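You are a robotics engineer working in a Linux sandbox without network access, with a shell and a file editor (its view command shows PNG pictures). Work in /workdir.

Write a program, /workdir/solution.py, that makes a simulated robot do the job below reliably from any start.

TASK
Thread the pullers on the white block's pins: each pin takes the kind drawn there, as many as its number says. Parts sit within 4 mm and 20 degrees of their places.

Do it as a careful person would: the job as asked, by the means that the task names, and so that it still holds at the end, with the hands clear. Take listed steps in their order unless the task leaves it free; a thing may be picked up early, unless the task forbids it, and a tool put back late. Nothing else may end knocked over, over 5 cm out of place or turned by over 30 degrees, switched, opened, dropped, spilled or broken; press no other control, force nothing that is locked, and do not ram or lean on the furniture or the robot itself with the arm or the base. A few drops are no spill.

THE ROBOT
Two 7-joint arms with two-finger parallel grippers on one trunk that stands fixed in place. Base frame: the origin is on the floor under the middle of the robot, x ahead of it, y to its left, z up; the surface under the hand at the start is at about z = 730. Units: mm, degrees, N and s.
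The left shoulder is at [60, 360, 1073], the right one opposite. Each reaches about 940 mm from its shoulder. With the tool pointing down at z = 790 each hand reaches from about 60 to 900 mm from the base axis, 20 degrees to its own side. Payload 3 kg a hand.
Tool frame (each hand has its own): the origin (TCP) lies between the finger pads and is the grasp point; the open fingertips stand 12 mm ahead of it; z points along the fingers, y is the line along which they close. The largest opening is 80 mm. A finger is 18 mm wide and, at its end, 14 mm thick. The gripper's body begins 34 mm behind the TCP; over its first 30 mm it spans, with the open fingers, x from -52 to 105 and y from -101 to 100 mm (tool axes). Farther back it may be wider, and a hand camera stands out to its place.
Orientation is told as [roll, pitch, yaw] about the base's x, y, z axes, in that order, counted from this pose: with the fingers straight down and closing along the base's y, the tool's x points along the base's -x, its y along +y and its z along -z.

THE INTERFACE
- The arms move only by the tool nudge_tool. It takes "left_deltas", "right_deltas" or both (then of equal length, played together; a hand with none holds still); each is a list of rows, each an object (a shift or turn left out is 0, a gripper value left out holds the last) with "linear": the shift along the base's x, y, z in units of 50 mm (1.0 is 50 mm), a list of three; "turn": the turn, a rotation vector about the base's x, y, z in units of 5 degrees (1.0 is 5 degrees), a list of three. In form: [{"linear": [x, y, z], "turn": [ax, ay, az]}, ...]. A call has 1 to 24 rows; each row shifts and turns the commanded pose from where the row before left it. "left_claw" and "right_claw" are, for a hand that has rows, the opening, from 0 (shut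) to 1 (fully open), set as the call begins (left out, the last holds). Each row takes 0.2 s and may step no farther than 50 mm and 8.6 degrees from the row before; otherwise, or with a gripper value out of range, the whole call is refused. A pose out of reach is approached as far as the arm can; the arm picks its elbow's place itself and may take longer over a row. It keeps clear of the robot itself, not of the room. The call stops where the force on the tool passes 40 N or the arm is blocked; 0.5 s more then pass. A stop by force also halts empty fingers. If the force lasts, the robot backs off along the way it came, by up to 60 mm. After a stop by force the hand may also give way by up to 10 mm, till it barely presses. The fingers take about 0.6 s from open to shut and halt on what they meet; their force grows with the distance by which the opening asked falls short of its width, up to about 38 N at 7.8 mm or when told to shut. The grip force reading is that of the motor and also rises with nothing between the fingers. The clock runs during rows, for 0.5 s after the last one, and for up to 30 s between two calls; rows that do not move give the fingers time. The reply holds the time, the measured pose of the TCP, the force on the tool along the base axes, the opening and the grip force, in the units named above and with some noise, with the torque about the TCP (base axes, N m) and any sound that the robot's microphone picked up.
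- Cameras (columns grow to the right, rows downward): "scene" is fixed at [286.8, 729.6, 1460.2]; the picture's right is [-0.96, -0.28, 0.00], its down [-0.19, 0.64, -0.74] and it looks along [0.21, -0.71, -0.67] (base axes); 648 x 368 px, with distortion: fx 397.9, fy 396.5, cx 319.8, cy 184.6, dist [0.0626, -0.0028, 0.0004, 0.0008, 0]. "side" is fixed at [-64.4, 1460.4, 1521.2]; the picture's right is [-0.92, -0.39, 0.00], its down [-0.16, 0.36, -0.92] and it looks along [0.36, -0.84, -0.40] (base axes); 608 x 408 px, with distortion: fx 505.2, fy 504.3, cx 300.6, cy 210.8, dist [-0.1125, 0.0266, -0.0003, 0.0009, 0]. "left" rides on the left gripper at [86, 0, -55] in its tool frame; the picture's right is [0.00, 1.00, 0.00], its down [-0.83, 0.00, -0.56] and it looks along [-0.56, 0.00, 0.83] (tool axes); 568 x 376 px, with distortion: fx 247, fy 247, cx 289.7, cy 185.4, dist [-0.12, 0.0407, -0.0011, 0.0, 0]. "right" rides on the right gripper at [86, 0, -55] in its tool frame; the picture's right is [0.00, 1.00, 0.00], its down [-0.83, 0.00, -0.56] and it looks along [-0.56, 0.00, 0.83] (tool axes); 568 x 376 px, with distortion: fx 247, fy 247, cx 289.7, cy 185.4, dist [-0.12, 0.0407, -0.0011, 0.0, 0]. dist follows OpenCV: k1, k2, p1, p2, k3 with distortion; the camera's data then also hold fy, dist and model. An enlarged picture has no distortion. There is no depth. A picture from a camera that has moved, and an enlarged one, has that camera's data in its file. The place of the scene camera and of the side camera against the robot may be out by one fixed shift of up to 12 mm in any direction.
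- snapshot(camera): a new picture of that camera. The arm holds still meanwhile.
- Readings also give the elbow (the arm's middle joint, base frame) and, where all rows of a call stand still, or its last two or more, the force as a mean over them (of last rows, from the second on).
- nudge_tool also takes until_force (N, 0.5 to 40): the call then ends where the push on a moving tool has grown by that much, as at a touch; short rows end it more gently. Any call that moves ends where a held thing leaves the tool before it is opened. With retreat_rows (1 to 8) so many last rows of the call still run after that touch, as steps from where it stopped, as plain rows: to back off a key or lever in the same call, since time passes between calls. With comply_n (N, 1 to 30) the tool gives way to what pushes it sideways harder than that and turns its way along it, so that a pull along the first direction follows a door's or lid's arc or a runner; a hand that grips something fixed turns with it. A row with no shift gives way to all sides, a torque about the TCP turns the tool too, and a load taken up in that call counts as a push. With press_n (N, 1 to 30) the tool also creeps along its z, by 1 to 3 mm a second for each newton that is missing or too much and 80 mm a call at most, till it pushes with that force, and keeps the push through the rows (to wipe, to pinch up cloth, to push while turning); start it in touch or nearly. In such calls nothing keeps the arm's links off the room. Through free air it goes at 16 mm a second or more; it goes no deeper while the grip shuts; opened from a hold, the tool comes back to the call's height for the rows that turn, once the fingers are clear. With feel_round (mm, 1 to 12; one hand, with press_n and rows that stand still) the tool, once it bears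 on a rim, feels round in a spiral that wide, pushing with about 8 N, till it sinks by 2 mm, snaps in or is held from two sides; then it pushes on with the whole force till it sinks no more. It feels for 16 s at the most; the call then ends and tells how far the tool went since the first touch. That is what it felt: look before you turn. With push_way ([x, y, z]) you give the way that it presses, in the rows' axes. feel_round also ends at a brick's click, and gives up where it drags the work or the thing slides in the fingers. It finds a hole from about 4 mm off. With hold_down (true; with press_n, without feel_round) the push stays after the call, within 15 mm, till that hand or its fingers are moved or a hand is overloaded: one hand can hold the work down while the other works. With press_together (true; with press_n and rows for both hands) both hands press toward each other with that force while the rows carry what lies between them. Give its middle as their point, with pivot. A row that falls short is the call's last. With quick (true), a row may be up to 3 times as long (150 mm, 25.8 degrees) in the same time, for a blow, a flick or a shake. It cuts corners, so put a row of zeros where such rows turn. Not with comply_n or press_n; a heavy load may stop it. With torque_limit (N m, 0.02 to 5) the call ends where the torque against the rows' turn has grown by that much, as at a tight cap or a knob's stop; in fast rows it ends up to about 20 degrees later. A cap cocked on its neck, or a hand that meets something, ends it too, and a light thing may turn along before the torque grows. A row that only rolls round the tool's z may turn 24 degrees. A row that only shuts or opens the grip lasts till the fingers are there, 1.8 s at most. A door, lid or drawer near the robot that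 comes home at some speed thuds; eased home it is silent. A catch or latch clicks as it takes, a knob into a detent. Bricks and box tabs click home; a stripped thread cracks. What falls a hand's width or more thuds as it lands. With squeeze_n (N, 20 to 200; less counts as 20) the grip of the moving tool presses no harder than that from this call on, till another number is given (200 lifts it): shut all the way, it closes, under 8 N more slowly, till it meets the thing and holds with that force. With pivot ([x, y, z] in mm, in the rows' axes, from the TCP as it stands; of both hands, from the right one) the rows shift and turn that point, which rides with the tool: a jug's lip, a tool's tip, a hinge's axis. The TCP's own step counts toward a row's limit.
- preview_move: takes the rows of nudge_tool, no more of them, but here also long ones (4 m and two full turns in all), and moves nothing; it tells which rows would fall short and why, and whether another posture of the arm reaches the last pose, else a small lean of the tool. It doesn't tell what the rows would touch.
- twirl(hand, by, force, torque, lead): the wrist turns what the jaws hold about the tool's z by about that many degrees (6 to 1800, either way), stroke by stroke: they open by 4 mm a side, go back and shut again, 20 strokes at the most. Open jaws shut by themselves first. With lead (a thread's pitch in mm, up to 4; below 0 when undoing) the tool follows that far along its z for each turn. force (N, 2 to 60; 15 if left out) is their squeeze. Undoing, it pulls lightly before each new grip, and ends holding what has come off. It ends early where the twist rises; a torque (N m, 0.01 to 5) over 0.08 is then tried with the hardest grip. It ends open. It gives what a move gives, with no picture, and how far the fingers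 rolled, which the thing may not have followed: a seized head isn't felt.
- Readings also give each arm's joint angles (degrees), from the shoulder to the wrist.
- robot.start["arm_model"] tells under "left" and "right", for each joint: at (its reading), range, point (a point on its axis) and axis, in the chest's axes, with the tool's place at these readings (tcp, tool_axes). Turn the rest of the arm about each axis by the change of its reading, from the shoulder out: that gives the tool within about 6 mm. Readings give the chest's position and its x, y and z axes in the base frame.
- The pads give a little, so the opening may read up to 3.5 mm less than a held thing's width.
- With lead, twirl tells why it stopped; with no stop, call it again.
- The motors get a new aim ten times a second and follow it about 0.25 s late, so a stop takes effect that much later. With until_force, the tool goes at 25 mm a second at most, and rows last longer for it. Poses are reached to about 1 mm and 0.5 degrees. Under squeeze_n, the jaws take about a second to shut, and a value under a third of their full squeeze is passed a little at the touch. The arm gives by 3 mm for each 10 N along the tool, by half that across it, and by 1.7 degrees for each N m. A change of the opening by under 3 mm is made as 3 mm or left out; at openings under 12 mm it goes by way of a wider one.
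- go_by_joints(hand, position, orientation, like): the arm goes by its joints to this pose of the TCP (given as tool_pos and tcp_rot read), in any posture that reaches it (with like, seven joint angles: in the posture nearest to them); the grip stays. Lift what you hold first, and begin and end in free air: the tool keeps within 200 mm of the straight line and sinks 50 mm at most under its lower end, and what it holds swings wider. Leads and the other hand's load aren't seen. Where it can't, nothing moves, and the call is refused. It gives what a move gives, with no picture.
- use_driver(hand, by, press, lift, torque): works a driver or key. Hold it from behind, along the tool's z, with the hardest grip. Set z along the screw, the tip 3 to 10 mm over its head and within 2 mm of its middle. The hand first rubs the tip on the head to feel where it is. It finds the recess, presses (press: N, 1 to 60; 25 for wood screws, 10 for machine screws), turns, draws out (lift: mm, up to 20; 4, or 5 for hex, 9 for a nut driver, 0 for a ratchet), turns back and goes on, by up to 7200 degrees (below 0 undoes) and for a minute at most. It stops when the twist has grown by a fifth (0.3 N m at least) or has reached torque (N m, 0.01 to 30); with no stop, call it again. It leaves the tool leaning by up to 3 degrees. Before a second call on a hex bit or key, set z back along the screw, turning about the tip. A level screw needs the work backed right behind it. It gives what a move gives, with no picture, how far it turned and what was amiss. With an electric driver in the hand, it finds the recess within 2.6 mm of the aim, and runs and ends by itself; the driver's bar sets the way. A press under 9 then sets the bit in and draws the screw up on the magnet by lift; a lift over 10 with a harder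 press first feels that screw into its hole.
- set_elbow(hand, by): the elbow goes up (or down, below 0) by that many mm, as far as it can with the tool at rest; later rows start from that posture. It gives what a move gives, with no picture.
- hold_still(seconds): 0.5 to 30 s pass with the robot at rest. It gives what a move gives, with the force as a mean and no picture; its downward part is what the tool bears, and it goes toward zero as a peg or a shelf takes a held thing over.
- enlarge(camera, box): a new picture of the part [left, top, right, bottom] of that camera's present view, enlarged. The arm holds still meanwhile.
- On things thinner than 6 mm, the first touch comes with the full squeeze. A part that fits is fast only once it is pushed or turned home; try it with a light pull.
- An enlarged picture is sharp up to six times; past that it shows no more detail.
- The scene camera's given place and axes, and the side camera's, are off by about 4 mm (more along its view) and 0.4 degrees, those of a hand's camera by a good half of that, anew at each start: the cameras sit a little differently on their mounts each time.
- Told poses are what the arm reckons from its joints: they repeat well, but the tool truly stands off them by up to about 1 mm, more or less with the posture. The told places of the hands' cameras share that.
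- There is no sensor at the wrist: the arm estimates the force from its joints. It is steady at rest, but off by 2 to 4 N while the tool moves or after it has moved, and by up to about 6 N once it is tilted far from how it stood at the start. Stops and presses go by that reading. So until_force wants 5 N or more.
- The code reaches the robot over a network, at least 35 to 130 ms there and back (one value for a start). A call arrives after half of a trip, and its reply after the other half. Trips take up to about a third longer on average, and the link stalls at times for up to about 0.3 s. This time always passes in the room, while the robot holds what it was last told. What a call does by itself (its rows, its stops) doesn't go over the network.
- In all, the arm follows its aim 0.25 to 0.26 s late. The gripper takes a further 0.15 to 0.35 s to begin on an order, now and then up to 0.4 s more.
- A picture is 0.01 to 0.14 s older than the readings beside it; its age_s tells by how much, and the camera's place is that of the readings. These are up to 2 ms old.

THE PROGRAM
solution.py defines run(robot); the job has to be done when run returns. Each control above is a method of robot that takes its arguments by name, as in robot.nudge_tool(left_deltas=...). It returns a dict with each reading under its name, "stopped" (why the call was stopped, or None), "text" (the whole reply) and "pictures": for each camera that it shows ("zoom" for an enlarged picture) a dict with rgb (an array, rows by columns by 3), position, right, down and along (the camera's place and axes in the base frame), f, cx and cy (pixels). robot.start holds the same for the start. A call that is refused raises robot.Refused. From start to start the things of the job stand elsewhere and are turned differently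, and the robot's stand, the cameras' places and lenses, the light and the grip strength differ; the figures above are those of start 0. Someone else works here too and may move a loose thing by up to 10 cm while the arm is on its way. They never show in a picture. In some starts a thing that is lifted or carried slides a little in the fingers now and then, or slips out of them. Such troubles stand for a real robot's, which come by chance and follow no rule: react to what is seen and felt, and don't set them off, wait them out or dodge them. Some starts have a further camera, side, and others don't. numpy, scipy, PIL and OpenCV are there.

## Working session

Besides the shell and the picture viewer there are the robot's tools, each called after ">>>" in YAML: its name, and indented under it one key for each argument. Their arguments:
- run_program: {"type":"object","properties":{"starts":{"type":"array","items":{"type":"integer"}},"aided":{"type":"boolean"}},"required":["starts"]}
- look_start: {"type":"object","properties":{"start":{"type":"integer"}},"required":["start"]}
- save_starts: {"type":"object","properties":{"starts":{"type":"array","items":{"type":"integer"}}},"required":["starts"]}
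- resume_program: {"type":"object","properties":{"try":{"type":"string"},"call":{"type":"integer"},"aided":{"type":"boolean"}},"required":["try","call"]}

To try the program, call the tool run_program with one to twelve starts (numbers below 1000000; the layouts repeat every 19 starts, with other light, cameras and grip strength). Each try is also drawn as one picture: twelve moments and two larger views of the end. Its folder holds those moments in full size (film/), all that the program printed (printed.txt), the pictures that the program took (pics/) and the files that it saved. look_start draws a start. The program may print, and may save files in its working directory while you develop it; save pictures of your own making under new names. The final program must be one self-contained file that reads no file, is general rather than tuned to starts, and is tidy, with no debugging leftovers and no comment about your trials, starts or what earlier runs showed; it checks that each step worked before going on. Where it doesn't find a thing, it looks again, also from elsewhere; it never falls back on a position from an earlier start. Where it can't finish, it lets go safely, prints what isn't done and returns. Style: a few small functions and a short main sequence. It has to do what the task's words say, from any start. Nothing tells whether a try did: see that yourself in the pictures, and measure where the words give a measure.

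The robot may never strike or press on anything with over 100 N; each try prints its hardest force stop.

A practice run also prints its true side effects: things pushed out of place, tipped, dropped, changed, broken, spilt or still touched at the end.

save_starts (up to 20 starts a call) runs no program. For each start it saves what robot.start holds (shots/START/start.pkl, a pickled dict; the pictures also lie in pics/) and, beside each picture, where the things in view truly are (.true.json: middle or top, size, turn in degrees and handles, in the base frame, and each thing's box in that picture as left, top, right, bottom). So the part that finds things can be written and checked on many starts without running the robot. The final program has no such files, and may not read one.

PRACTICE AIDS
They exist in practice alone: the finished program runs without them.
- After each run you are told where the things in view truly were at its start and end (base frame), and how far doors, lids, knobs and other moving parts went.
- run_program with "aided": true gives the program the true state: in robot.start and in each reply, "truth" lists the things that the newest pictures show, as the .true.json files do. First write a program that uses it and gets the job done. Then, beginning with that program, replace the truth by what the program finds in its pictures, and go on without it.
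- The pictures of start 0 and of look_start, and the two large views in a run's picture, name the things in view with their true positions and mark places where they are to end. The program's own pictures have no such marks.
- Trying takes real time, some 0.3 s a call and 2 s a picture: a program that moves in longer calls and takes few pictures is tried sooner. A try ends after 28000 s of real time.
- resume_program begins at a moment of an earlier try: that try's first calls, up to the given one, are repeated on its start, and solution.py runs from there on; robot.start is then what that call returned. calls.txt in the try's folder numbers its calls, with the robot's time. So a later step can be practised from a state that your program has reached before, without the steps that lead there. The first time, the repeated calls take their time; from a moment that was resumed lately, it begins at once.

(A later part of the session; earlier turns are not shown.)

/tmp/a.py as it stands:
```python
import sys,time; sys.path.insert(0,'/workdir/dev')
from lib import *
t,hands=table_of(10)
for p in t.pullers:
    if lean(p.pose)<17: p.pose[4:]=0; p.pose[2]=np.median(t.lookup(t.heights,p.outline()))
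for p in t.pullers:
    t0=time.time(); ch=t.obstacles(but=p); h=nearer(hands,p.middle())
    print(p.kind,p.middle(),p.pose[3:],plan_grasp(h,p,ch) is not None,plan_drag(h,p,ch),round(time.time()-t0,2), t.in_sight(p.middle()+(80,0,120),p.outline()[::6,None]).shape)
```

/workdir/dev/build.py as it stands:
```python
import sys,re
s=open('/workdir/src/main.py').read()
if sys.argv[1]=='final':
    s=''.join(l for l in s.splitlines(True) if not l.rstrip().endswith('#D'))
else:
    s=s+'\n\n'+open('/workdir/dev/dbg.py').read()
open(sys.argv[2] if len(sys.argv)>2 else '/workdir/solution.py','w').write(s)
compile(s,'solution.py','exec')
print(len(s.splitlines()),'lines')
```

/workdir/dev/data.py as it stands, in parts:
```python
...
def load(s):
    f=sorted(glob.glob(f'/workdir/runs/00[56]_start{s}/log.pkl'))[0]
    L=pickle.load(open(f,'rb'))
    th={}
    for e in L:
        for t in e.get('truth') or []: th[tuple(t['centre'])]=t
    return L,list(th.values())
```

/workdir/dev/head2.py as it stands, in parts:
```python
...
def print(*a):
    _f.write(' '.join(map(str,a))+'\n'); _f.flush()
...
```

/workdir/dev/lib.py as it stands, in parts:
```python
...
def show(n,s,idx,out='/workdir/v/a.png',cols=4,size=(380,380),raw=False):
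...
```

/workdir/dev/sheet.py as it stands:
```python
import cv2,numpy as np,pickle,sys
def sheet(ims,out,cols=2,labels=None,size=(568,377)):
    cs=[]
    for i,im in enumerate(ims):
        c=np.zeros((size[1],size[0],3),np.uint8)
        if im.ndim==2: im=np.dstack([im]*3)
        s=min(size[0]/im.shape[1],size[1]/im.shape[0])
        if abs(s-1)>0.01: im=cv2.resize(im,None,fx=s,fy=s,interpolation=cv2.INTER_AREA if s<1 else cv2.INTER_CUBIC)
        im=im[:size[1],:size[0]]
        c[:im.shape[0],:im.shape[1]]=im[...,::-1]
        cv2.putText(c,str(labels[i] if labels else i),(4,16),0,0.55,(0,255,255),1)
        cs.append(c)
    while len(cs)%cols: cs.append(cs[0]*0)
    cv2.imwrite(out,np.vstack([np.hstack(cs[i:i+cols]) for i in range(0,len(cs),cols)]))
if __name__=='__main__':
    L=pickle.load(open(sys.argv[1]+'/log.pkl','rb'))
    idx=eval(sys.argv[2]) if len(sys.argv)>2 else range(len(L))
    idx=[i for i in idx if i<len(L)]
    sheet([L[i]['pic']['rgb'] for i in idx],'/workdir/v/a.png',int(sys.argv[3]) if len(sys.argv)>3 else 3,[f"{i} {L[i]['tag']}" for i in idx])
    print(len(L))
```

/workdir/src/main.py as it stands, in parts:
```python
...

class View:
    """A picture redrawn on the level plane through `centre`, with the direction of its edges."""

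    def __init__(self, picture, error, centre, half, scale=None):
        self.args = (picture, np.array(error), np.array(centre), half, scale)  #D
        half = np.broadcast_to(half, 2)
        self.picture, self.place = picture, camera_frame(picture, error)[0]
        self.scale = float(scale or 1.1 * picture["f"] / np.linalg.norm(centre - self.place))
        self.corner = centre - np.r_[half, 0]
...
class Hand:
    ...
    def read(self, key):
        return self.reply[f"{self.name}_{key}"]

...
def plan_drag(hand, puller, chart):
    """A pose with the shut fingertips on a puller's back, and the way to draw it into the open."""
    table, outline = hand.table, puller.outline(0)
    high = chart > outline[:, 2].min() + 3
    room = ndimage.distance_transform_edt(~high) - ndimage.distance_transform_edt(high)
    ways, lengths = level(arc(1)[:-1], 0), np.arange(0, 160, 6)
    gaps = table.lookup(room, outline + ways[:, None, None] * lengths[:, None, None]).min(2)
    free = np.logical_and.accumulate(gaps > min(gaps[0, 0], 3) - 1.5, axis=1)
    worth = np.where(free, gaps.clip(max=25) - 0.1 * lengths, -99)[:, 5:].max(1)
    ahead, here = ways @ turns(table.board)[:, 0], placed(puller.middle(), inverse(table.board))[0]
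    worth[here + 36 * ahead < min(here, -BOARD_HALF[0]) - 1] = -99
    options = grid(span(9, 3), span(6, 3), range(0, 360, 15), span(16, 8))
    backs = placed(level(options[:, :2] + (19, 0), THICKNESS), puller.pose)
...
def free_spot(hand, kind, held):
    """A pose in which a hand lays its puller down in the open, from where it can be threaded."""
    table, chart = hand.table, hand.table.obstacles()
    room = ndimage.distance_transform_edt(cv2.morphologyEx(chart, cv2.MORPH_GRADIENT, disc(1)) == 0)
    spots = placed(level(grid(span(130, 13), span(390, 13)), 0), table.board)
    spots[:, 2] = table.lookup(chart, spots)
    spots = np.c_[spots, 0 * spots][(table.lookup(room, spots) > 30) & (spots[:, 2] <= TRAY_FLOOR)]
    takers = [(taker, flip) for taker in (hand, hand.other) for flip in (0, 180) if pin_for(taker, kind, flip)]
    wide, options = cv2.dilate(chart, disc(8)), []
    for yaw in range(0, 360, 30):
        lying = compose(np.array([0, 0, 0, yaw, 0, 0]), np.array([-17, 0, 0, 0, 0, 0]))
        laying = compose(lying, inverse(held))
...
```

```bash
cd /workdir && python3 - <<'E'
s=open('src/main.py').read()
def rep(a,b):
    global s
    assert s.count(a)==1,(s.count(a),a)
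    s=s.replace(a,b)
rep('''room = ndimage.distance_transform_edt(~high) - ndimage.distance_transform_edt(high)''','room = depth_in(~high) - depth_in(high)')
rep('room = ndimage.distance_transform_edt(cv2','room = depth_in(cv2')
rep('''class View:''','''def depth_in(mask):
    return cv2.distanceTransform(np.uint8(mask), cv2.DIST_L2, 5)


class View:''')
open('src/main.py','w').write(s)
E
python3 dev/build.py dev; /usr/bin/time -v python3 /tmp/a.py 2>&1 | grep Maxim; free -m
cat > dev/sum.py <<'E'
import sys,glob,re
n=int(sys.argv[1]); only=sys.argv[2:]
fs=sorted(glob.glob(f'/workdir/runs/{n:03d}_start*'),key=lambda f:int(f.split('start')[-1]))
keys=['FETCH','indirect','TILTED','DRAG','missing','PICK FAILED','TOUCHED','SLID','NO DIGIT','BLOCKED','LOST','FELT','limit','out of reach','Traceback']
for f in fs:
    try: t=open(f+'/out.txt').read()
    except: print(f,'no out'); continue
    end=[l for l in t.split('\n') if ' END ' in l]
    last=t.strip().split('\n')[-1]
    print(f.split('start')[-1].rjust(3),'done',end[0].split()[-1] if end else '??',' '.join(last.split()[:4]),'|',', '.join(f'{k} {t.count(k)}' for k in keys if k in t),'| found',re.findall(r'survey None None found (\d+)',t))
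E
```

```text
1186 lines
               total        used        free      shared  buff/cache   available
Mem:            3984         332        3508          13         366        3652
Swap:              0           0           0
```

>>> run_program:
  starts: [0,1,2,3,4,5,6,7,8,9]
  aided: true

```text
start 0: the program ran to its end; ended at 1374 s after 977 calls; force stops 1, the hardest at 40 N; side effects: none; picture: runs/011_start0/film.png
truly, at the start (base frame, mm): ribbed bag puller middle [796.0, 181.0, 732.0], turned 72.0 degrees; ribbed bag puller middle [587.0, 251.0, 745.0], turned -58.0 degrees; ribbed bag puller middle [742.0, -475.0, 745.0], turned -176.0 degrees; ribbed bag puller middle [473.0, 362.0, 732.0], turned 2.0 degrees; ribbed bag puller middle [425.0, -321.0, 732.0], turned -80.0 degrees; ribbed bag puller middle [767.0, -110.0, 741.0], turned 85.0 degrees; ribbed bag puller middle [749.0, 150.0, 745.0], turned -66.0 degrees; ribbed bag puller middle [681.0, -400.0, 745.0], turned -88.0 degrees; teardrop bag puller middle [498.0, -20.0, 741.0], turned -149.0 degrees; teardrop bag puller middle [505.0, -337.0, 745.0], turned -125.0 degrees; teardrop bag puller middle [673.0, -458.0, 745.0], turned -77.0 degrees; teardrop bag puller middle [715.0, 365.0, 738.0], turned 73.0 degrees; teardrop bag puller middle [488.0, 44.0, 741.0], turned -161.0 degrees; teardrop bag puller middle [629.0, 300.0, 745.0], turned -6.0 degrees; long bag puller middle [727.0, -329.0, 745.0], turned 82.0 degrees; long bag puller middle [532.0, -421.0, 745.0], turned 84.0 degrees
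truly, at the end (base frame, mm): ribbed bag puller middle [582.0, 19.0, 791.0], turned -90.0 degrees; ribbed bag puller middle [582.0, -74.0, 786.0], turned -90.0 degrees; ribbed bag puller middle [582.0, -166.0, 786.0], turned -91.0 degrees; ribbed bag puller middle [583.0, -73.0, 791.0], turned -90.0 degrees; ribbed bag puller middle [582.0, -166.0, 796.0], turned -91.0 degrees; ribbed bag puller middle [582.0, 18.0, 786.0], turned -89.0 degrees; ribbed bag puller middle [583.0, 18.0, 796.0], turned -90.0 degrees; ribbed bag puller middle [582.0, -166.0, 791.0], turned -91.0 degrees; teardrop bag puller middle [640.0, -163.0, 791.0], turned -92.0 degrees; teardrop bag puller middle [640.0, -163.0, 786.0], turned -92.0 degrees; teardrop bag puller middle [640.0, -166.0, 796.0], turned -92.0 degrees; teardrop bag puller middle [640.0, 20.0, 791.0], turned -89.0 degrees; teardrop bag puller middle [641.0, -72.0, 786.0], turned -89.0 degrees; teardrop bag puller middle [641.0, 19.0, 786.0], turned -89.0 degrees; long bag puller middle [697.0, -81.0, 786.0], turned -91.0 degrees; long bag puller middle [698.0, -173.0, 786.0], turned -90.0 degrees

start 1: the program ran to its end; ended at 1697 s after 1113 calls; force stops 2, the hardest at 40 N; side effects: none; picture: runs/011_start1/film.png
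truly, at the start (base frame, mm): ribbed bag puller middle [811.0, 184.0, 732.0], turned 56.0 degrees; ribbed bag puller middle [385.0, -58.0, 741.0], turned -44.0 degrees; ribbed bag puller middle [537.0, -497.0, 745.0], turned 91.0 degrees; ribbed bag puller middle [455.0, 130.0, 745.0], turned 128.0 degrees; ribbed bag puller middle [432.0, -362.0, 745.0], turned 144.0 degrees; ribbed bag puller middle [664.0, -294.0, 741.0], turned 175.0 degrees; ribbed bag puller middle [737.0, 179.0, 732.0], turned -162.0 degrees; ribbed bag puller middle [663.0, -200.0, 741.0], turned 110.0 degrees; teardrop bag puller middle [374.0, 78.0, 745.0], turned 4.0 degrees; teardrop bag puller middle [367.0, -514.0, 745.0], turned 161.0 degrees; teardrop bag puller middle [708.0, -376.0, 732.0], turned 150.0 degrees; teardrop bag puller middle [527.0, 167.0, 745.0], turned 131.0 degrees; teardrop bag puller middle [455.0, 312.0, 732.0], turned 1.0 degrees; teardrop bag puller middle [396.0, -177.0, 741.0], turned -110.0 degrees; long bag puller middle [627.0, -379.0, 745.0], turned 82.0 degrees; long bag puller middle [432.0, -471.0, 745.0], turned 84.0 degrees
truly, at the end (base frame, mm): ribbed bag puller middle [481.0, -35.0, 791.0], turned -91.0 degrees; ribbed bag puller middle [482.0, -127.0, 791.0], turned -90.0 degrees; ribbed bag puller middle [483.0, -219.0, 786.0], turned -91.0 degrees; ribbed bag puller middle [482.0, -33.0, 786.0], turned -90.0 degrees; ribbed bag puller middle [483.0, -219.0, 791.0], turned -91.0 degrees; ribbed bag puller middle [483.0, -219.0, 796.0], turned -91.0 degrees; ribbed bag puller middle [482.0, -34.0, 796.0], turned -91.0 degrees; ribbed bag puller middle [482.0, -127.0, 786.0], turned -90.0 degrees; teardrop bag puller middle [540.0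, -33.0, 791.0], turned -90.0 degrees; teardrop bag puller middle [540.0, -126.0, 786.0], turned -90.0 degrees; teardrop bag puller middle [541.0, -217.0, 796.0], turned -90.0 degrees; teardrop bag puller middle [542.0, -218.0, 786.0], turned -87.0 degrees; teardrop bag puller middle [540.0, -32.0, 786.0], turned -90.0 degrees; teardrop bag puller middle [542.0, -215.0, 791.0], turned -86.0 degrees; long bag puller middle [599.0, -132.0, 786.0], turned -89.0 degrees; long bag puller middle [598.0, -223.0, 786.0], turned -90.0 degrees

start 2: the program ran to its end; ended at 1180 s after 773 calls; force stops 0; side effects: none; picture: runs/011_start2/film.png
truly, at the start (base frame, mm): ribbed bag puller middle [872.0, 244.0, 732.0], turned 147.0 degrees; ribbed bag puller middle [450.0, 8.0, 741.0], turned -72.0 degrees; ribbed bag puller middle [466.0, -412.0, 745.0], turned -33.0 degrees; ribbed bag puller middle [539.0, 364.0, 745.0], turned -138.0 degrees; ribbed bag puller middle [596.0, -402.0, 745.0], turned 93.0 degrees; ribbed bag puller middle [741.0, -385.0, 745.0], turned 169.0 degrees; ribbed bag puller middle [782.0, 123.0, 739.0], turned 18.0 degrees; ribbed bag puller middle [685.0, -316.0, 745.0], turned 91.0 degrees; teardrop bag puller middle [426.0, -89.0, 736.0], turned -77.0 degrees; teardrop bag puller middle [462.0, -143.0, 741.0], turned 11.0 degrees; teardrop bag puller middle [678.0, -371.0, 745.0], turned -97.0 degrees; teardrop bag puller middle [535.0, 217.0, 745.0], turned 95.0 degrees; teardrop bag puller middle [649.0, 416.0, 737.0], turned -69.0 degrees; teardrop bag puller middle [494.0, 74.0, 741.0], turned -32.0 degrees; long bag puller middle [727.0, -279.0, 745.0], turned 82.0 degrees; long bag puller middle [532.0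, -371.0, 745.0], turned 84.0 degrees
truly, at the end (base frame, mm): ribbed bag puller middle [583.0, 68.0, 796.0], turned -89.0 degrees; ribbed bag puller middle [582.0, 70.0, 786.0], turned -90.0 degrees; ribbed bag puller middle [583.0, -116.0, 791.0], turned -90.0 degrees; ribbed bag puller middle [583.0, -23.0, 791.0], turned -89.0 degrees; ribbed bag puller middle [581.0, -114.0, 786.0], turned -90.0 degrees; ribbed bag puller middle [583.0, -114.0, 796.0], turned -90.0 degrees; ribbed bag puller middle [583.0, 69.0, 791.0], turned -89.0 degrees; ribbed bag puller middle [583.0, -24.0, 786.0], turned -89.0 degrees; teardrop bag puller middle [641.0, -115.0, 791.0], turned -89.0 degrees; teardrop bag puller middle [641.0, -114.0, 786.0], turned -90.0 degrees; teardrop bag puller middle [641.0, -115.0, 796.0], turned -90.0 degrees; teardrop bag puller middle [640.0, 71.0, 791.0], turned -90.0 degrees; teardrop bag puller middle [641.0, 70.0, 786.0], turned -90.0 degrees; teardrop bag puller middle [641.0, -23.0, 786.0], turned -90.0 degrees; long bag puller middle [699.0, -30.0, 791.0], turned -89.0 degrees; long bag puller middle [698.0, -122.0, 786.0], turned -90.0 degrees

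start 3: the program ran to its end; ended at 1458 s after 1002 calls; force stops 6, the hardest at 40 N; side effects: none; picture: runs/011_start3/film.png
truly, at the start (base frame, mm): ribbed bag puller middle [790.0, 239.0, 732.0], turned -102.0 degrees; ribbed bag puller middle [518.0, 219.0, 745.0], turned -173.0 degrees; ribbed bag puller middle [486.0, -301.0, 745.0], turned -151.0 degrees; ribbed bag puller middle [529.0, 294.0, 745.0], turned -9.0 degrees; ribbed bag puller middle [487.0, -390.0, 745.0], turned -177.0 degrees; ribbed bag puller middle [727.0, -421.0, 745.0], turned 90.0 degrees; ribbed bag puller middle [785.0, 152.0, 738.0], turned 48.0 degrees; ribbed bag puller middle [781.0, -150.0, 738.0], turned -72.0 degrees; teardrop bag puller middle [528.0, 173.0, 745.0], turned 102.0 degrees; teardrop bag puller middle [510.0, -138.0, 741.0], turned 125.0 degrees; teardrop bag puller middle [686.0, -392.0, 745.0], turned -130.0 degrees; teardrop bag puller middle [585.0, 141.0, 745.0], turned -117.0 degrees; teardrop bag puller middle [473.0, 4.0, 741.0], turned 81.0 degrees; teardrop bag puller middle [466.0, 148.0, 745.0], turned 21.0 degrees; long bag puller middle [727.0, -329.0, 745.0], turned 82.0 degrees; long bag puller middle [532.0, -421.0, 745.0], turned 84.0 degrees
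truly, at the end (base frame, mm): ribbed bag puller middle [582.0, 20.0, 796.0], turned -90.0 degrees; ribbed bag puller middle [582.0, 19.0, 791.0], turned -90.0 degrees; ribbed bag puller middle [583.0, -166.0, 796.0], turned -90.0 degrees; ribbed bag puller middle [581.0, -73.0, 791.0], turned -92.0 degrees; ribbed bag puller middle [583.0, -166.0, 791.0], turned -90.0 degrees; ribbed bag puller middle [582.0, -164.0, 786.0], turned -90.0 degrees; ribbed bag puller middle [582.0, 20.0, 786.0], turned -89.0 degrees; ribbed bag puller middle [582.0, -72.0, 786.0], turned -90.0 degrees; teardrop bag puller middle [641.0, 19.0, 786.0], turned -90.0 degrees; teardrop bag puller middle [641.0, -164.0, 791.0], turned -91.0 degrees; teardrop bag puller middle [641.0, -164.0, 796.0], turned -91.0 degrees; teardrop bag puller middle [641.0, 19.0, 791.0], turned -90.0 degrees; teardrop bag puller middle [640.0, -164.0, 786.0], turned -91.0 degrees; teardrop bag puller middle [641.0, -73.0, 786.0], turned -90.0 degrees; long bag puller middle [699.0, -81.0, 786.0], turned -89.0 degrees; long bag puller middle [698.0, -173.0, 786.0], turned -91.0 degrees

start 4: the program crashed; ended at 3 s after 1 calls; force stops 1, the hardest at 50 N; side effects: none; picture: runs/011_start4/film.png
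truly, at the start (base frame, mm): ribbed bag puller middle [861.0, 332.0, 732.0], turned 74.0 degrees; ribbed bag puller middle [428.0, 107.0, 738.0], turned -41.0 degrees; ribbed bag puller middle [629.0, -271.0, 745.0], turned -98.0 degrees; ribbed bag puller middle [521.0, 419.0, 745.0], turned 59.0 degrees; ribbed bag puller middle [575.0, -295.0, 745.0], turned -43.0 degrees; ribbed bag puller middle [788.0, -235.0, 737.0], turned -49.0 degrees; ribbed bag puller middle [730.0, 405.0, 745.0], turned 145.0 degrees; ribbed bag puller middle [796.0, -304.0, 732.0], turned 15.0 degrees; teardrop bag puller middle [648.0, 306.0, 745.0], turned -177.0 degrees; teardrop bag puller middle [485.0, -79.0, 741.0], turned -15.0 degrees; teardrop bag puller middle [698.0, -307.0, 745.0], turned -148.0 degrees; teardrop bag puller middle [424.0, 174.0, 737.0], turned -47.0 degrees; teardrop bag puller middle [503.0, 115.0, 741.0], turned 142.0 degrees; teardrop bag puller middle [579.0, 324.0, 745.0], turned -73.0 degrees; long bag puller middle [727.0, -179.0, 745.0], turned 82.0 degrees; long bag puller middle [532.0, -271.0, 745.0], turned 84.0 degrees
truly, at the end (base frame, mm): ribbed bag puller middle [861.0, 332.0, 732.0], turned 74.0 degrees; ribbed bag puller middle [428.0, 107.0, 738.0], turned -41.0 degrees; ribbed bag puller middle [629.0, -271.0, 745.0], turned -98.0 degrees; ribbed bag puller middle [521.0, 419.0, 745.0], turned 59.0 degrees; ribbed bag puller middle [575.0, -295.0, 745.0], turned -43.0 degrees; ribbed bag puller middle [788.0, -235.0, 737.0], turned -49.0 degrees; ribbed bag puller middle [730.0, 405.0, 745.0], turned 145.0 degrees; ribbed bag puller middle [796.0, -304.0, 732.0], turned 15.0 degrees; teardrop bag puller middle [648.0,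 306.0, 745.0], turned -177.0 degrees; teardrop bag puller middle [485.0, -79.0, 741.0], turned -15.0 degrees; teardrop bag puller middle [698.0, -307.0, 745.0], turned -148.0 degrees; teardrop bag puller middle [424.0, 174.0, 737.0], turned -47.0 degrees; teardrop bag puller middle [503.0, 115.0, 741.0], turned 142.0 degrees; teardrop bag puller middle [579.0, 324.0, 745.0], turned -73.0 degrees; long bag puller middle [727.0, -179.0, 745.0], turned 82.0 degrees; long bag puller middle [532.0, -271.0, 745.0], turned 84.0 degrees
Traceback (most recent call last):
  File "solution.py", line 1182, in run
    try: _run(_Spy(robot))
         ~~~~^^^^^^^^^^^^^
  File "solution.py", line 1134, in run
    find_block(table, hands)
    ~~~~~~~~~~^^^^^^^^^^^^^^
  File "solution.py", line 637, in find_block
    hand.take_over()
    ~~~~~~~~~~~~~~^^
  File "solution.py", line 581, in take_over
    self.other.park()
    ~~~~~~~~~~~~~~~^^
  File "solution.py", line 574, in park
    self.travel(rest)
    ~~~~~~~~~~~^^^^^^
  File "solution.py", line 568, in travel
    raise Blocked(self.reply["stopped"])
<run_path>.Blocked: stopped in row 12 (right hand): the force on the tool passed its limit at 50 N (the readings are from after the stop); the commanded pose is now the measured one

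start 5: the program ran to its end; ended at 1039 s after 711 calls; force stops 0; side effects: none; picture: runs/011_start5/film.png
truly, at the start (base frame, mm): ribbed bag puller middle [648.0, 228.0, 745.0], turned 69.0 degrees; ribbed bag puller middle [601.0, 141.0, 741.0], turned -1.0 degrees; ribbed bag puller middle [508.0, 277.0, 745.0], turned -163.0 degrees; ribbed bag puller middle [557.0, -387.0, 745.0], turned -84.0 degrees; ribbed bag puller middle [741.0, -324.0, 737.0], turned 11.0 degrees; ribbed bag puller middle [691.0, 310.0, 745.0], turned -137.0 degrees; ribbed bag puller middle [734.0, -149.0, 738.0], turned -1.0 degrees; teardrop bag puller middle [426.0, 258.0, 745.0], turned -128.0 degrees; teardrop bag puller middle [430.0, -286.0, 745.0], turned -115.0 degrees; teardrop bag puller middle [628.0, -371.0, 745.0], turned -97.0 degrees; teardrop bag puller middle [409.0, -6.0, 741.0], turned -131.0 degrees; teardrop bag puller middle [527.0, 222.0, 745.0], turned -49.0 degrees; teardrop bag puller middle [394.0, 66.0, 741.0], turned -83.0 degrees; long bag puller middle [677.0, -279.0, 745.0], turned 82.0 degrees; long bag puller middle [482.0, -371.0, 745.0], turned 84.0 degrees; long bag puller middle [433.0, 321.0, 745.0], turned 90.0 degrees
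truly, at the end (base frame, mm): ribbed bag puller middle [533.0, 68.0, 791.0], turned -90.0 degrees; ribbed bag puller middle [533.0, 68.0, 796.0], turned -90.0 degrees; ribbed bag puller middle [533.0, 69.0, 786.0], turned -90.0 degrees; ribbed bag puller middle [533.0, -23.0, 786.0], turned -89.0 degrees; ribbed bag puller middle [532.0, -116.0, 786.0], turned -91.0 degrees; ribbed bag puller middle [532.0, -116.0, 791.0], turned -91.0 degrees; ribbed bag puller middle [534.0, -24.0, 791.0], turned -84.0 degrees; ribbed bag puller middle [532.0, -115.0, 796.0], turned -91.0 degrees; teardrop bag puller middle [591.0, 69.0, 786.0], turned -88.0 degrees; teardrop bag puller middle [591.0, -115.0, 791.0], turned -91.0 degrees; teardrop bag puller middle [591.0, -114.0, 796.0], turned -91.0 degrees; teardrop bag puller middle [591.0, -115.0, 786.0], turned -91.0 degrees; teardrop bag puller middle [591.0, 71.0, 791.0], turned -86.0 degrees; teardrop bag puller middle [590.0, -23.0, 786.0], turned -90.0 degrees; long bag puller middle [648.0, 62.0, 786.0], turned -90.0 degrees; long bag puller middle [648.0, -123.0, 786.0], turned -90.0 degrees

start 6: the program ran to its end; ended at 1204 s after 833 calls; force stops 2, the hardest at 40 N; side effects: none; picture: runs/011_start6/film.png
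truly, at the start (base frame, mm): ribbed bag puller middle [733.0, 347.0, 738.0], turned 67.0 degrees; ribbed bag puller middle [450.0, 107.0, 741.0], turned 136.0 degrees; ribbed bag puller middle [439.0, -364.0, 745.0], turned -47.0 degrees; ribbed bag puller middle [437.0, 194.0, 741.0], turned 17.0 degrees; ribbed bag puller middle [532.0, -357.0, 745.0], turned 64.0 degrees; ribbed bag puller middle [736.0, -170.0, 732.0], turned 104.0 degrees; ribbed bag puller middle [671.0, 329.0, 745.0], turned -65.0 degrees; ribbed bag puller middle [628.0, -229.0, 745.0], turned -87.0 degrees; teardrop bag puller middle [515.0, 300.0, 745.0], turned -177.0 degrees; teardrop bag puller middle [380.0, -244.0, 738.0], turned 99.0 degrees; teardrop bag puller middle [626.0, -300.0, 745.0], turned -33.0 degrees; teardrop bag puller middle [511.0, 232.0, 745.0], turned 67.0 degrees; teardrop bag puller middle [606.0, 465.0, 738.0], turned 72.0 degrees; teardrop bag puller middle [585.0, 290.0, 745.0], turned 9.0 degrees; long bag puller middle [677.0, -229.0, 745.0], turned 82.0 degrees; long bag puller middle [482.0, -321.0, 745.0], turned 84.0 degrees
truly, at the end (base frame, mm): ribbed bag puller middle [532.0, 26.0, 791.0], turned -91.0 degrees; ribbed bag puller middle [534.0, 118.0, 786.0], turned -90.0 degrees; ribbed bag puller middle [532.0, -66.0, 786.0], turned -90.0 degrees; ribbed bag puller middle [533.0, 119.0, 796.0], turned -89.0 degrees; ribbed bag puller middle [532.0, -64.0, 791.0], turned -90.0 degrees; ribbed bag puller middle [533.0, 26.0, 786.0], turned -90.0 degrees; ribbed bag puller middle [534.0, 118.0, 791.0], turned -90.0 degrees; ribbed bag puller middle [533.0, -65.0, 796.0], turned -91.0 degrees; teardrop bag puller middle [592.0, 120.0, 786.0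], turned -90.0 degrees; teardrop bag puller middle [591.0, -65.0, 791.0], turned -90.0 degrees; teardrop bag puller middle [591.0, -65.0, 796.0], turned -90.0 degrees; teardrop bag puller middle [591.0, -65.0, 786.0], turned -92.0 degrees; teardrop bag puller middle [591.0, 119.0, 791.0], turned -90.0 degrees; teardrop bag puller middle [591.0, 27.0, 786.0], turned -90.0 degrees; long bag puller middle [649.0, 21.0, 786.0], turned -90.0 degrees; long bag puller middle [649.0, -73.0, 786.0], turned -90.0 degrees

start 7: the program ran to its end; ended at 2436 s after 1776 calls; force stops 0; side effects: none; picture: runs/011_start7/film.png
truly, at the start (base frame, mm): ribbed bag puller middle [629.0, 118.0, 745.0], turned -142.0 degrees; ribbed bag puller middle [433.0, -20.0, 741.0], turned -84.0 degrees; ribbed bag puller middle [653.0, -563.0, 738.0], turned -65.0 degrees; ribbed bag puller middle [484.0, 277.0, 745.0], turned -167.0 degrees; ribbed bag puller middle [451.0, -286.0, 741.0], turned -97.0 degrees; ribbed bag puller middle [607.0, -503.0, 745.0], turned 55.0 degrees; ribbed bag puller middle [671.0, 183.0, 745.0], turned 135.0 degrees; ribbed bag puller middle [628.0, -379.0, 745.0], turned -87.0 degrees; teardrop bag puller middle [467.0, -152.0, 741.0], turned -101.0 degrees; teardrop bag puller middle [422.0, -89.0, 741.0], turned 47.0 degrees; teardrop bag puller middle [754.0, -420.0, 732.0], turned -88.0 degrees; teardrop bag puller middle [570.0, 79.0, 745.0], turned 15.0 degrees; teardrop bag puller middle [586.0, 315.0, 737.0], turned -62.0 degrees; teardrop bag puller middle [402.0, -175.0, 741.0], turned -135.0 degrees; long bag puller middle [677.0, -379.0, 745.0], turned 82.0 degrees; long bag puller middle [482.0, -471.0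, 745.0], turned 84.0 degrees
truly, at the end (base frame, mm): ribbed bag puller middle [534.0, -32.0, 791.0], turned -91.0 degrees; ribbed bag puller middle [533.0, -31.0, 786.0], turned -90.0 degrees; ribbed bag puller middle [534.0, -217.0, 791.0], turned -89.0 degrees; ribbed bag puller middle [534.0, -125.0, 791.0], turned -89.0 degrees; ribbed bag puller middle [534.0, -125.0, 786.0], turned -90.0 degrees; ribbed bag puller middle [534.0, -215.0, 786.0], turned -90.0 degrees; ribbed bag puller middle [533.0, -30.0, 796.0], turned -90.0 degrees; ribbed bag puller middle [534.0, -217.0, 796.0], turned -89.0 degrees; teardrop bag puller middle [593.0, -214.0, 791.0], turned -87.0 degrees; teardrop bag puller middle [477.0, 127.0, 745.0], turned -90.0 degrees; teardrop bag puller middle [591.0, -214.0, 796.0], turned -91.0 degrees; teardrop bag puller middle [555.0, 127.0, 745.0], turned -91.0 degrees; teardrop bag puller middle [634.0, 127.0, 745.0], turned -90.0 degrees; teardrop bag puller middle [592.0, -216.0, 786.0], turned -89.0 degrees; long bag puller middle [650.0, -131.0, 786.0], turned -89.0 degrees; long bag puller middle [649.0, -221.0, 786.0], turned -91.0 degrees

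start 8: the program ran to its end; ended at 1296 s after 897 calls; force stops 1, the hardest at 40 N; side effects: none; picture: runs/011_start8/film.png
truly, at the start (base frame, mm): ribbed bag puller middle [753.0, 19.0, 732.0], turned 83.0 degrees; ribbed bag puller middle [457.0, 32.0, 741.0], turned -178.0 degrees; ribbed bag puller middle [427.0, 172.0, 745.0], turned 164.0 degrees; ribbed bag puller middle [685.0, -424.0, 745.0], turned 9.0 degrees; ribbed bag puller middle [741.0, -312.0, 732.0], turned -109.0 degrees; ribbed bag puller middle [690.0, 294.0, 745.0], turned -172.0 degrees; ribbed bag puller middle [638.0, -377.0, 745.0], turned 0.0 degrees; teardrop bag puller middle [534.0, 229.0, 745.0], turned -55.0 degrees; teardrop bag puller middle [541.0, -419.0, 745.0], turned 174.0 degrees; teardrop bag puller middle [727.0, -163.0, 738.0], turned -96.0 degrees; teardrop bag puller middle [548.0, 326.0, 745.0], turned -137.0 degrees; teardrop bag puller middle [428.0, 122.0, 741.0], turned 74.0 degrees; teardrop bag puller middle [398.0, 36.0, 741.0], turned -93.0 degrees; long bag puller middle [677.0, -279.0, 745.0], turned 82.0 degrees; long bag puller middle [482.0, -371.0, 745.0], turned 84.0 degrees; long bag puller middle [433.0, 321.0, 745.0], turned 90.0 degrees
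truly, at the end (base frame, mm): ribbed bag puller middle [534.0, 69.0, 796.0], turned -90.0 degrees; ribbed bag puller middle [532.0, 70.0, 786.0], turned -90.0 degrees; ribbed bag puller middle [532.0, -116.0, 791.0], turned -90.0 degrees; ribbed bag puller middle [533.0, 70.0, 791.0], turned -89.0 degrees; ribbed bag puller middle [532.0, -24.0, 786.0], turned -91.0 degrees; ribbed bag puller middle [533.0, -115.0, 796.0], turned -90.0 degrees; ribbed bag puller middle [533.0, -22.0, 791.0], turned -90.0 degrees; ribbed bag puller middle [532.0, -116.0, 786.0], turned -90.0 degrees; teardrop bag puller middle [590.0, 70.0, 791.0], turned -89.0 degrees; teardrop bag puller middle [592.0, -115.0, 796.0], turned -83.0 degrees; teardrop bag puller middle [593.0, -115.0, 791.0], turned -78.0 degrees; teardrop bag puller middle [591.0, 70.0, 786.0], turned -90.0 degrees; teardrop bag puller middle [592.0, -22.0, 786.0], turned -90.0 degrees; teardrop bag puller middle [592.0, -115.0, 786.0], turned -82.0 degrees; long bag puller middle [648.0, -31.0, 786.0], turned -91.0 degrees; long bag puller middle [648.0, -123.0, 786.0], turned -91.0 degrees

start 9: the program ran to its end; ended at 10450 s after 7229 calls; force stops 9, the hardest at 40 N; side effects: none; picture: runs/011_start9/film.png
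truly, at the start (base frame, mm): ribbed bag puller middle [791.0, 96.0, 745.0], turned 153.0 degrees; ribbed bag puller middle [523.0, 156.0, 745.0], turned 116.0 degrees; ribbed bag puller middle [524.0, -443.0, 745.0], turned -132.0 degrees; ribbed bag puller middle [554.0, 312.0, 738.0], turned 139.0 degrees; ribbed bag puller middle [519.0, -385.0, 745.0], turned 116.0 degrees; ribbed bag puller middle [729.0, -462.0, 745.0], turned -53.0 degrees; ribbed bag puller middle [789.0, 150.0, 745.0], turned -157.0 degrees; ribbed bag puller middle [840.0, -335.0, 732.0], turned -120.0 degrees; teardrop bag puller middle [502.0, -57.0, 741.0], turned -121.0 degrees; teardrop bag puller middle [584.0, -400.0, 745.0], turned 84.0 degrees; teardrop bag puller middle [849.0, -456.0, 732.0], turned -15.0 degrees; teardrop bag puller middle [472.0, 261.0, 732.0], turned -78.0 degrees; teardrop bag puller middle [475.0, -140.0, 738.0], turned 39.0 degrees; teardrop bag puller middle [515.0, 18.0, 741.0], turned 164.0 degrees; long bag puller middle [777.0, -379.0, 745.0], turned 82.0 degrees; long bag puller middle [582.0, -471.0, 745.0], turned 84.0 degrees
truly, at the end (base frame, mm): ribbed bag puller middle [508.0, -135.0, 741.0], turned 0.0 degrees; ribbed bag puller middle [538.0, -45.0, 746.0], turned 150.0 degrees; ribbed bag puller middle [498.0, -282.0, 741.0], turned 5.0 degrees; ribbed bag puller middle [711.0, 75.0, 745.0], turned -60.0 degrees; ribbed bag puller middle [738.0, -534.0, 745.0], turned -120.0 degrees; ribbed bag puller middle [528.0, -545.0, 745.0], turned -92.0 degrees; ribbed bag puller middle [538.0, -45.0, 741.0], turned 150.0 degrees; teardrop bag puller middle [766.0, -485.0, 750.0], turned -121.0 degrees; teardrop bag puller middle [550.0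, -439.0, 745.0], turned -80.0 degrees; teardrop bag puller middle [633.0, 80.0, 745.0], turned -59.0 degrees; teardrop bag puller middle [765.0, 112.0, 745.0], turned -88.0 degrees; teardrop bag puller middle [765.0, -484.0, 745.0], turned -117.0 degrees; long bag puller middle [716.0, -419.0, 745.0], turned -92.0 degrees; long bag puller middle [586.0, -512.0, 745.0], turned -89.0 degrees; long bag puller middle [560.0, 153.0, 745.0], turned -30.0 degrees; long bag puller middle [768.0, -415.0, 745.0], turned -90.0 degrees
```

```bash
cd /workdir; cp src/main.py dev/main_011.py; python3 dev/sum.py 11; for s in 0 1 3 6 8 9; do grep -h "limit" runs/011_start$s/out.txt | sed 's/! nudge_tool stopped in//; s/the force on the tool passed its limit//; s/(the readings.*one//' | cut -c1-170 | head -6; done
```

```text
  0 done 20 977 1374.1 cpu 48.39 | FETCH 44, indirect 8, TILTED 2, DRAG 3, missing 7, TOUCHED 1, SLID 2, LOST 10, FELT 10, limit 1 | found ['20']
  1 done 20 1113 1697.2 cpu 44.54 | FETCH 41, indirect 12, TILTED 2, DRAG 2, PICK FAILED 1, SLID 1, LOST 11, FELT 11, limit 2, out of reach 8 | found ['20']
  2 done 20 773 1179.6 cpu 38.18 | FETCH 30, indirect 7, TILTED 4, DRAG 2, PICK FAILED 1, TOUCHED 1, SLID 1, LOST 7, FELT 7, out of reach 1 | found ['20']
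  3 done 19 1002 1457.9 cpu 64.05 | FETCH 58, indirect 8, TILTED 3, DRAG 22, missing 8, TOUCHED 1, SLID 1, LOST 6, FELT 6, limit 6, out of reach 1 | found ['20', '2', '2']
  4 done ?? 1 3.1 cpu 0.47 | limit 2, Traceback 1 | found []
  5 done 20 711 1039.0 cpu 34.48 | FETCH 27, indirect 6, TILTED 2, SLID 1, LOST 6, FELT 6 | found ['20']
  6 done 20 833 1203.8 cpu 43.94 | FETCH 38, indirect 8, TILTED 9, DRAG 7, missing 1, SLID 2, LOST 4, FELT 4, limit 2 | found ['20']
  7 done 17 1776 2435.9 cpu 76.21 | FETCH 74, indirect 13, TILTED 3, missing 1, TOUCHED 1, SLID 37, LOST 5, FELT 5 | found ['20', '3', '4']
  8 done 20 897 1296.4 cpu 44.04 | FETCH 40, indirect 10, TILTED 5, DRAG 2, missing 3, PICK FAILED 2, TOUCHED 1, SLID 5, LOST 5, FELT 5, limit 1 | found ['20']
  9 done 0 7229 10450.4 cpu 421.78 | FETCH 571, indirect 112, TILTED 171, DRAG 143, missing 109, PICK FAILED 112, TOUCHED 28, SLID 6, NO DIGIT 159, LOST 1, FELT 27, limit 9 | found ['20', '19', '30']
  75  133.6      row 6 (right hand):  at 40 N  [737.9, -471.9, 760.3] [-0.1, 0.1, 90.1] [-36.3, 56.2, 31.8, 89.7, -38.2, 45.2, -78.5]
 526  837.2      row 12 (left hand):  at 40 N  [402.6, 99.6, 760.5] [-0.1, 0.0, -90.0] [29.2, 22.9, 5.5, 147.6, -12.1, 9.9, -43.8]
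 808 1239.2      row 10 (right hand):  at 40 N  [384.2, -509.5, 760.3] [-0.1, 0.0, 15.1] [-12.3, 18.4, -5.1, 159.0, 30.2, 3.1, -62.4]
 258  399.7      row 11 (left hand):  at 40 N  [817.7, 148.6, 744.1] [-0.3, -7.6, -60.0] [13.2, 69.2, 2.4, 58.0, 4.5, 47.8, -48.9]
 276  421.9      row 7 (left hand):  at 40 N  [805.8, 156.0, 749.1] [0.2, 8.1, 179.9] [4.2, 65.0, 16.3, 68.4, -24.3, 41.9, -152.4]
 707 1023.6      row 6 (right hand):  at 40 N  [424.6, -404.4, 748.0] [0.0, 8.0, 0.2] [-23.4, 21.5, 11.5, 152.8, -23.4, 15.2, 10.6]
 723 1042.2      row 6 (right hand):  at 40 N  [424.9, -407.0, 748.3] [0.1, 8.1, 0.3] [-22.6, 21.4, 10.8, 152.7, -21.7, 15.2, 8.8]
 739 1061.1      row 12 (right hand):  at 40 N  [424.9, -441.0, 748.1] [0.0, 8.1, 0.1] [-24.8, 21.7, 8.5, 151.9, -21.1, 15.4, 4.0]
 752 1076.6      row 7 (right hand):  at 40 N  [425.4, -440.8, 748.4] [0.3, 7.6, -0.2] [-24.6, 21.6, 8.3, 152.1, -19.8, 14.7, 3.1]
 553  804.2      row 8 (right hand):  at 40 N  [373.5, -226.1, 747.0] [0.0, 0.0, 0.3] [2.2, 22.0, 7.5, 156.6, -60.5, 3.2, 69.3]
 572  832.0      row 10 (right hand):  at 40 N  [373.8, -211.7, 747.4] [0.0, 0.2, 0.2] [26.3, 20.4, 0.6, 161.0, 6.8, -1.3, 19.8]
 319  471.4      row 12 (left hand):  at 40 N  [435.6, 201.2, 760.4] [0.0, -0.3, -90.1] [14.9, 21.3, 5.1, 151.6, -12.8, 7.3, -57.8]
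 294  435.8      row 12 (right hand):  at 40 N  [858.1, -359.7, 748.2] [0.0, -7.9, 0.2] [-6.8, 70.6, 11.7, 56.5, -14.5, 46.2, 5.6]
 816 1156.2      row 12 (right hand):  at 40 N  [460.6, -95.0, 747.3] [0.1, 0.0, 149.9] [57.3, 31.2, -18.2, 136.1, 33.9, 16.8, -141.2]
2245 3442.5      row 8 (right hand):  at 40 N  [469.1, -93.7, 748.1] [0.0, 0.0, 0.0] [17.4, 30.5, 11.9, 135.7, -22.7, 15.6, 49.7]
5386 7967.1      row 9 (right hand):  at 40 N  [672.5, -251.5, 796.6] [-0.1, -0.2, 89.7] [3.7, 36.5, 6.3, 110.3, -6.5, 33.4, -75.5]
6169 9043.6      row 6 (right hand):  at 40 N  [617.0, -270.3, 796.4] [-0.1, 0.0, -60.0] [2.5, 29.7, 6.1, 123.2, -6.6, 27.5, 73.7]
6282 9189.0      row 12 (right hand):  at 40 N  [668.0, -308.6, 796.3] [0.0, -0.3, 90.3] [-13.7, 36.7, 18.4, 112.5, -19.3, 33.7, -72.9]
```

```bash
cd /workdir && head -3 runs/011_start4/out.txt | cut -c1-330; head -18 runs/011_start9/out.txt | cut -c1-200; grep -m3 " digit " runs/011_start9/out.txt; python3 - <<'E'
import pickle,glob,numpy as np
for s in range(19):
    d=pickle.load(open(f'shots/{s}/start.pkl','rb'))
    print(s,d['left_tool_pos'],d['right_tool_pos'],d['left_tcp_rot'],d['right_tcp_rot'],d['chest position'],d['right_elbow'])
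E
```

```text
   1    3.1     ! nudge_tool stopped in row 12 (right hand): the force on the tool passed its limit at 50 N (the readings are from after the stop); the commanded pose is now the measured one [471.3, -486.7, 1050.5] [-0.2, -0.1, 1.2] [2.1, -19.9, -18.4, 142.1, -7.6, 57.0, -12.3]
   1    3.1 Traceback (most recent call last):
  File "solution.py", line 1182, in run
   6    9.3   #0 block None [688.3 -125.6 0.0 0.0 0.0 0.0] score 0.62 card [904.5 -106.8 0.0 -7.8 0.0 0.0] card_score 0.44
  16   24.9 calibrated right 34 9 [0.1 3.9 -4.4] [-0.7 -0.8 6.6] 0.13 [691.3 -86.8]
  28   46.8 calibrated left 35 9 [0.7 -0.9 1.6] [-0.6 -1.5 0.6] 0.12 [690.4 -87.8]
  30   49.3 pin ribbed 3 [632.3 -201.1 784.0 -90.0] [-57.9 -76.2] 0.54 0.30 0.30
  30   49.3 pin teardrop 3 [690.6 -201.2 784.0 -90.0] [0.3 -76.3] 0.28 0.49 0.21
  30   49.3 pin long 1 [748.4 -201.0 784.0 -89.8] [58.2 -76.1] 0.33 0.23 0.47
  30   49.3 pin ribbed 2 [632.4 -108.9 784.0 -89.8] [-57.8 16.0] 0.55 0.32 0.30
  30   49.3 pin long 3 [748.5 -109.0 784.0 -89.9] [58.2 15.9] 0.34 0.24 0.48
  30   49.3 pin teardrop 1 [690.4 -109.4 784.0 -90.2] [0.1 15.5] 0.30 0.52 0.28
  30   49.3 pin teardrop 2 [690.2 -17.5 784.0 -90.2] [-0.1 107.4] 0.25 0.45 0.21
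  30   49.3 pin ribbed 3 [632.4 -17.3 784.0 -90.0] [-57.9 107.6] 0.53 0.28 0.30
  30   49.3 pin long 2 [748.1 -17.3 784.0 -90.3] [57.8 107.6] 0.31 0.21 0.45
  30   49.3   #1 pins None [690.3 -124.9 0.0 0.1 0.0 0.0]
  64  108.4 board [655.8 -125.5 0.0 0.0 0.0 0.0] [-34.5 -0.6 0.0 -0.0 0.0 0.0] 0.08
  64  108.4   #2 survey None None found 20
  64  108.4    found teardrop [586.6 -402.7 744.3] [83.1 5.0 -0.7] 0.61
  64  108.4    found ribbed [521.0 -388.6 744.3] [116.8 4.7 6.6] 0.61
  64  108.4    found long [583.9 -469.5 746.6] [85.6 -3.2 -12.4] 0.63
  78  138.2   #5 digit None [632.3 -201.1 784.0 -90.0 0.0 0.0] marks [([1.4, -0.9], 1.13)]
  98  164.4   #9 digit None [632.3 -201.1 784.0 -90.0 0.0 0.0] marks [([1.6, -1.6], 1.14)]
 137  219.1   #17 digit None [632.3 -201.1 784.0 -90.0 0.0 0.0] marks [([0.2, 0.7], 1.14)]
0 [632.6, 247.9, 1048.5] [563.4, -267.2, 1004.4] [0.0, 0.0, 0.1] [0.0, 0.0, 0.0] [-0.0, 0.1, 1072.9] [133.0, -345.9, 1390.7]
1 [450.4, 248.1, 1060.6] [621.0, -249.0, 1036.2] [0.0, 0.0, 0.1] [0.0, 0.0, 0.1] [-0.1, -0.0, 1073.0] [174.2, -340.0, 1379.0]
2 [506.0, 266.2, 1016.4] [531.9, -163.3, 1035.9] [0.0, 0.0, 0.1] [0.0, 0.0, 0.0] [-0.0, -0.2, 1072.8] [115.0, -335.1, 1394.2]
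3 [468.8, 208.7, 1034.4] [573.0, -168.4, 1063.8] [0.0, -0.1, 0.0] [-0.1, 0.1, 0.0] [-0.1, -0.0, 1072.9] [140.0, -330.0, 1388.0]
4 [427.1, 316.5, 1009.5] [614.7, -40.3, 1033.4] [0.0, 0.0, 0.0] [0.0, -0.1, 0.1] [0.1, -0.0, 1073.0] [213.9, -278.0, 1348.9]
5 [538.7, 398.7, 1000.4] [407.1, -52.8, 1092.6] [0.0, -0.1, -0.1] [0.0, 0.0, 0.1] [-0.1, -0.2, 1073.0] [48.1, -352.0, 1398.9]
6 [449.6, 388.2, 1011.9] [640.3, -111.8, 1031.5] [0.0, 0.1, 0.1] [0.0, 0.0, 0.0] [0.1, -0.1, 1073.0] [215.9, -300.1, 1353.0]
7 [549.6, 234.7, 1097.9] [557.2, -257.6, 996.9] [0.0, 0.0, -0.1] [0.0, 0.1, 0.1] [0.1, -0.0, 1073.0] [133.0, -344.1, 1391.1]
8 [530.2, 298.0, 1050.1] [636.2, -238.1, 1006.2] [0.0, 0.0, 0.1] [0.0, 0.0, 0.0] [0.1, 0.0, 1073.0] [198.0, -335.0, 1368.1]
9 [544.6, 112.4, 1092.1] [448.8, -294.1, 1050.1] [0.0, 0.0, 0.1] [0.0, 0.0, 0.0] [-0.1, -0.0, 1073.1] [-3.0, -358.9, 1393.0]
10 [517.5, 230.6, 1083.8] [629.2, -283.4, 1007.7] [0.0, 0.0, 0.1] [0.0, 0.0, -0.1] [-0.0, 0.1, 1073.1] [186.1, -344.8, 1374.0]
11 [479.1, 186.0, 1036.7] [529.9, -247.1, 1093.8] [0.0, 0.0, 0.0] [0.0, 0.0, 0.1] [-0.1, 0.0, 1073.1] [73.1, -349.0, 1398.8]
12 [491.4, 281.8, 1025.1] [536.6, -173.9, 1043.7] [0.0, 0.0, 0.0] [-0.1, 0.0, 0.1] [0.2, 0.0, 1072.9] [112.9, -336.8, 1394.0]
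13 [453.8, 295.0, 1047.0] [592.1, -129.6, 1082.9] [0.0, 0.0, 0.0] [0.0, 0.0, 0.0] [0.0, -0.1, 1072.8] [161.0, -317.9, 1380.9]
14 [458.1, 270.3, 1042.5] [602.2, -200.3, 1005.2] [0.0, -0.1, 0.1] [0.0, 0.0, 0.0] [0.0, -0.1, 1073.1] [176.0, -328.9, 1376.9]
15 [396.8, 373.3, 1024.6] [408.5, -39.4, 1084.3] [-0.1, 0.0, 0.1] [0.0, 0.0, 0.0] [-0.0, 0.1, 1073.1] [61.0, -349.0, 1399.1]
16 [593.5, 363.8, 1060.4] [510.0, -130.1, 1073.6] [0.0, -0.1, 0.0] [0.0, 0.0, 0.0] [0.1, 0.0, 1073.2] [96.0, -336.8, 1397.1]
17 [563.7, 388.1, 1007.8] [599.2, -195.3, 1042.4] [0.0, 0.0, 0.1] [0.0, 0.0, 0.1] [0.1, 0.1, 1073.1] [162.2, -331.1, 1382.0]
18 [417.9, 326.3, 1076.8] [407.7, -43.9, 1095.0] [0.0, 0.0, 0.0] [-0.1, 0.1, -0.1] [-0.0, -0.1, 1072.9] [53.0, -349.0, 1399.0]
```

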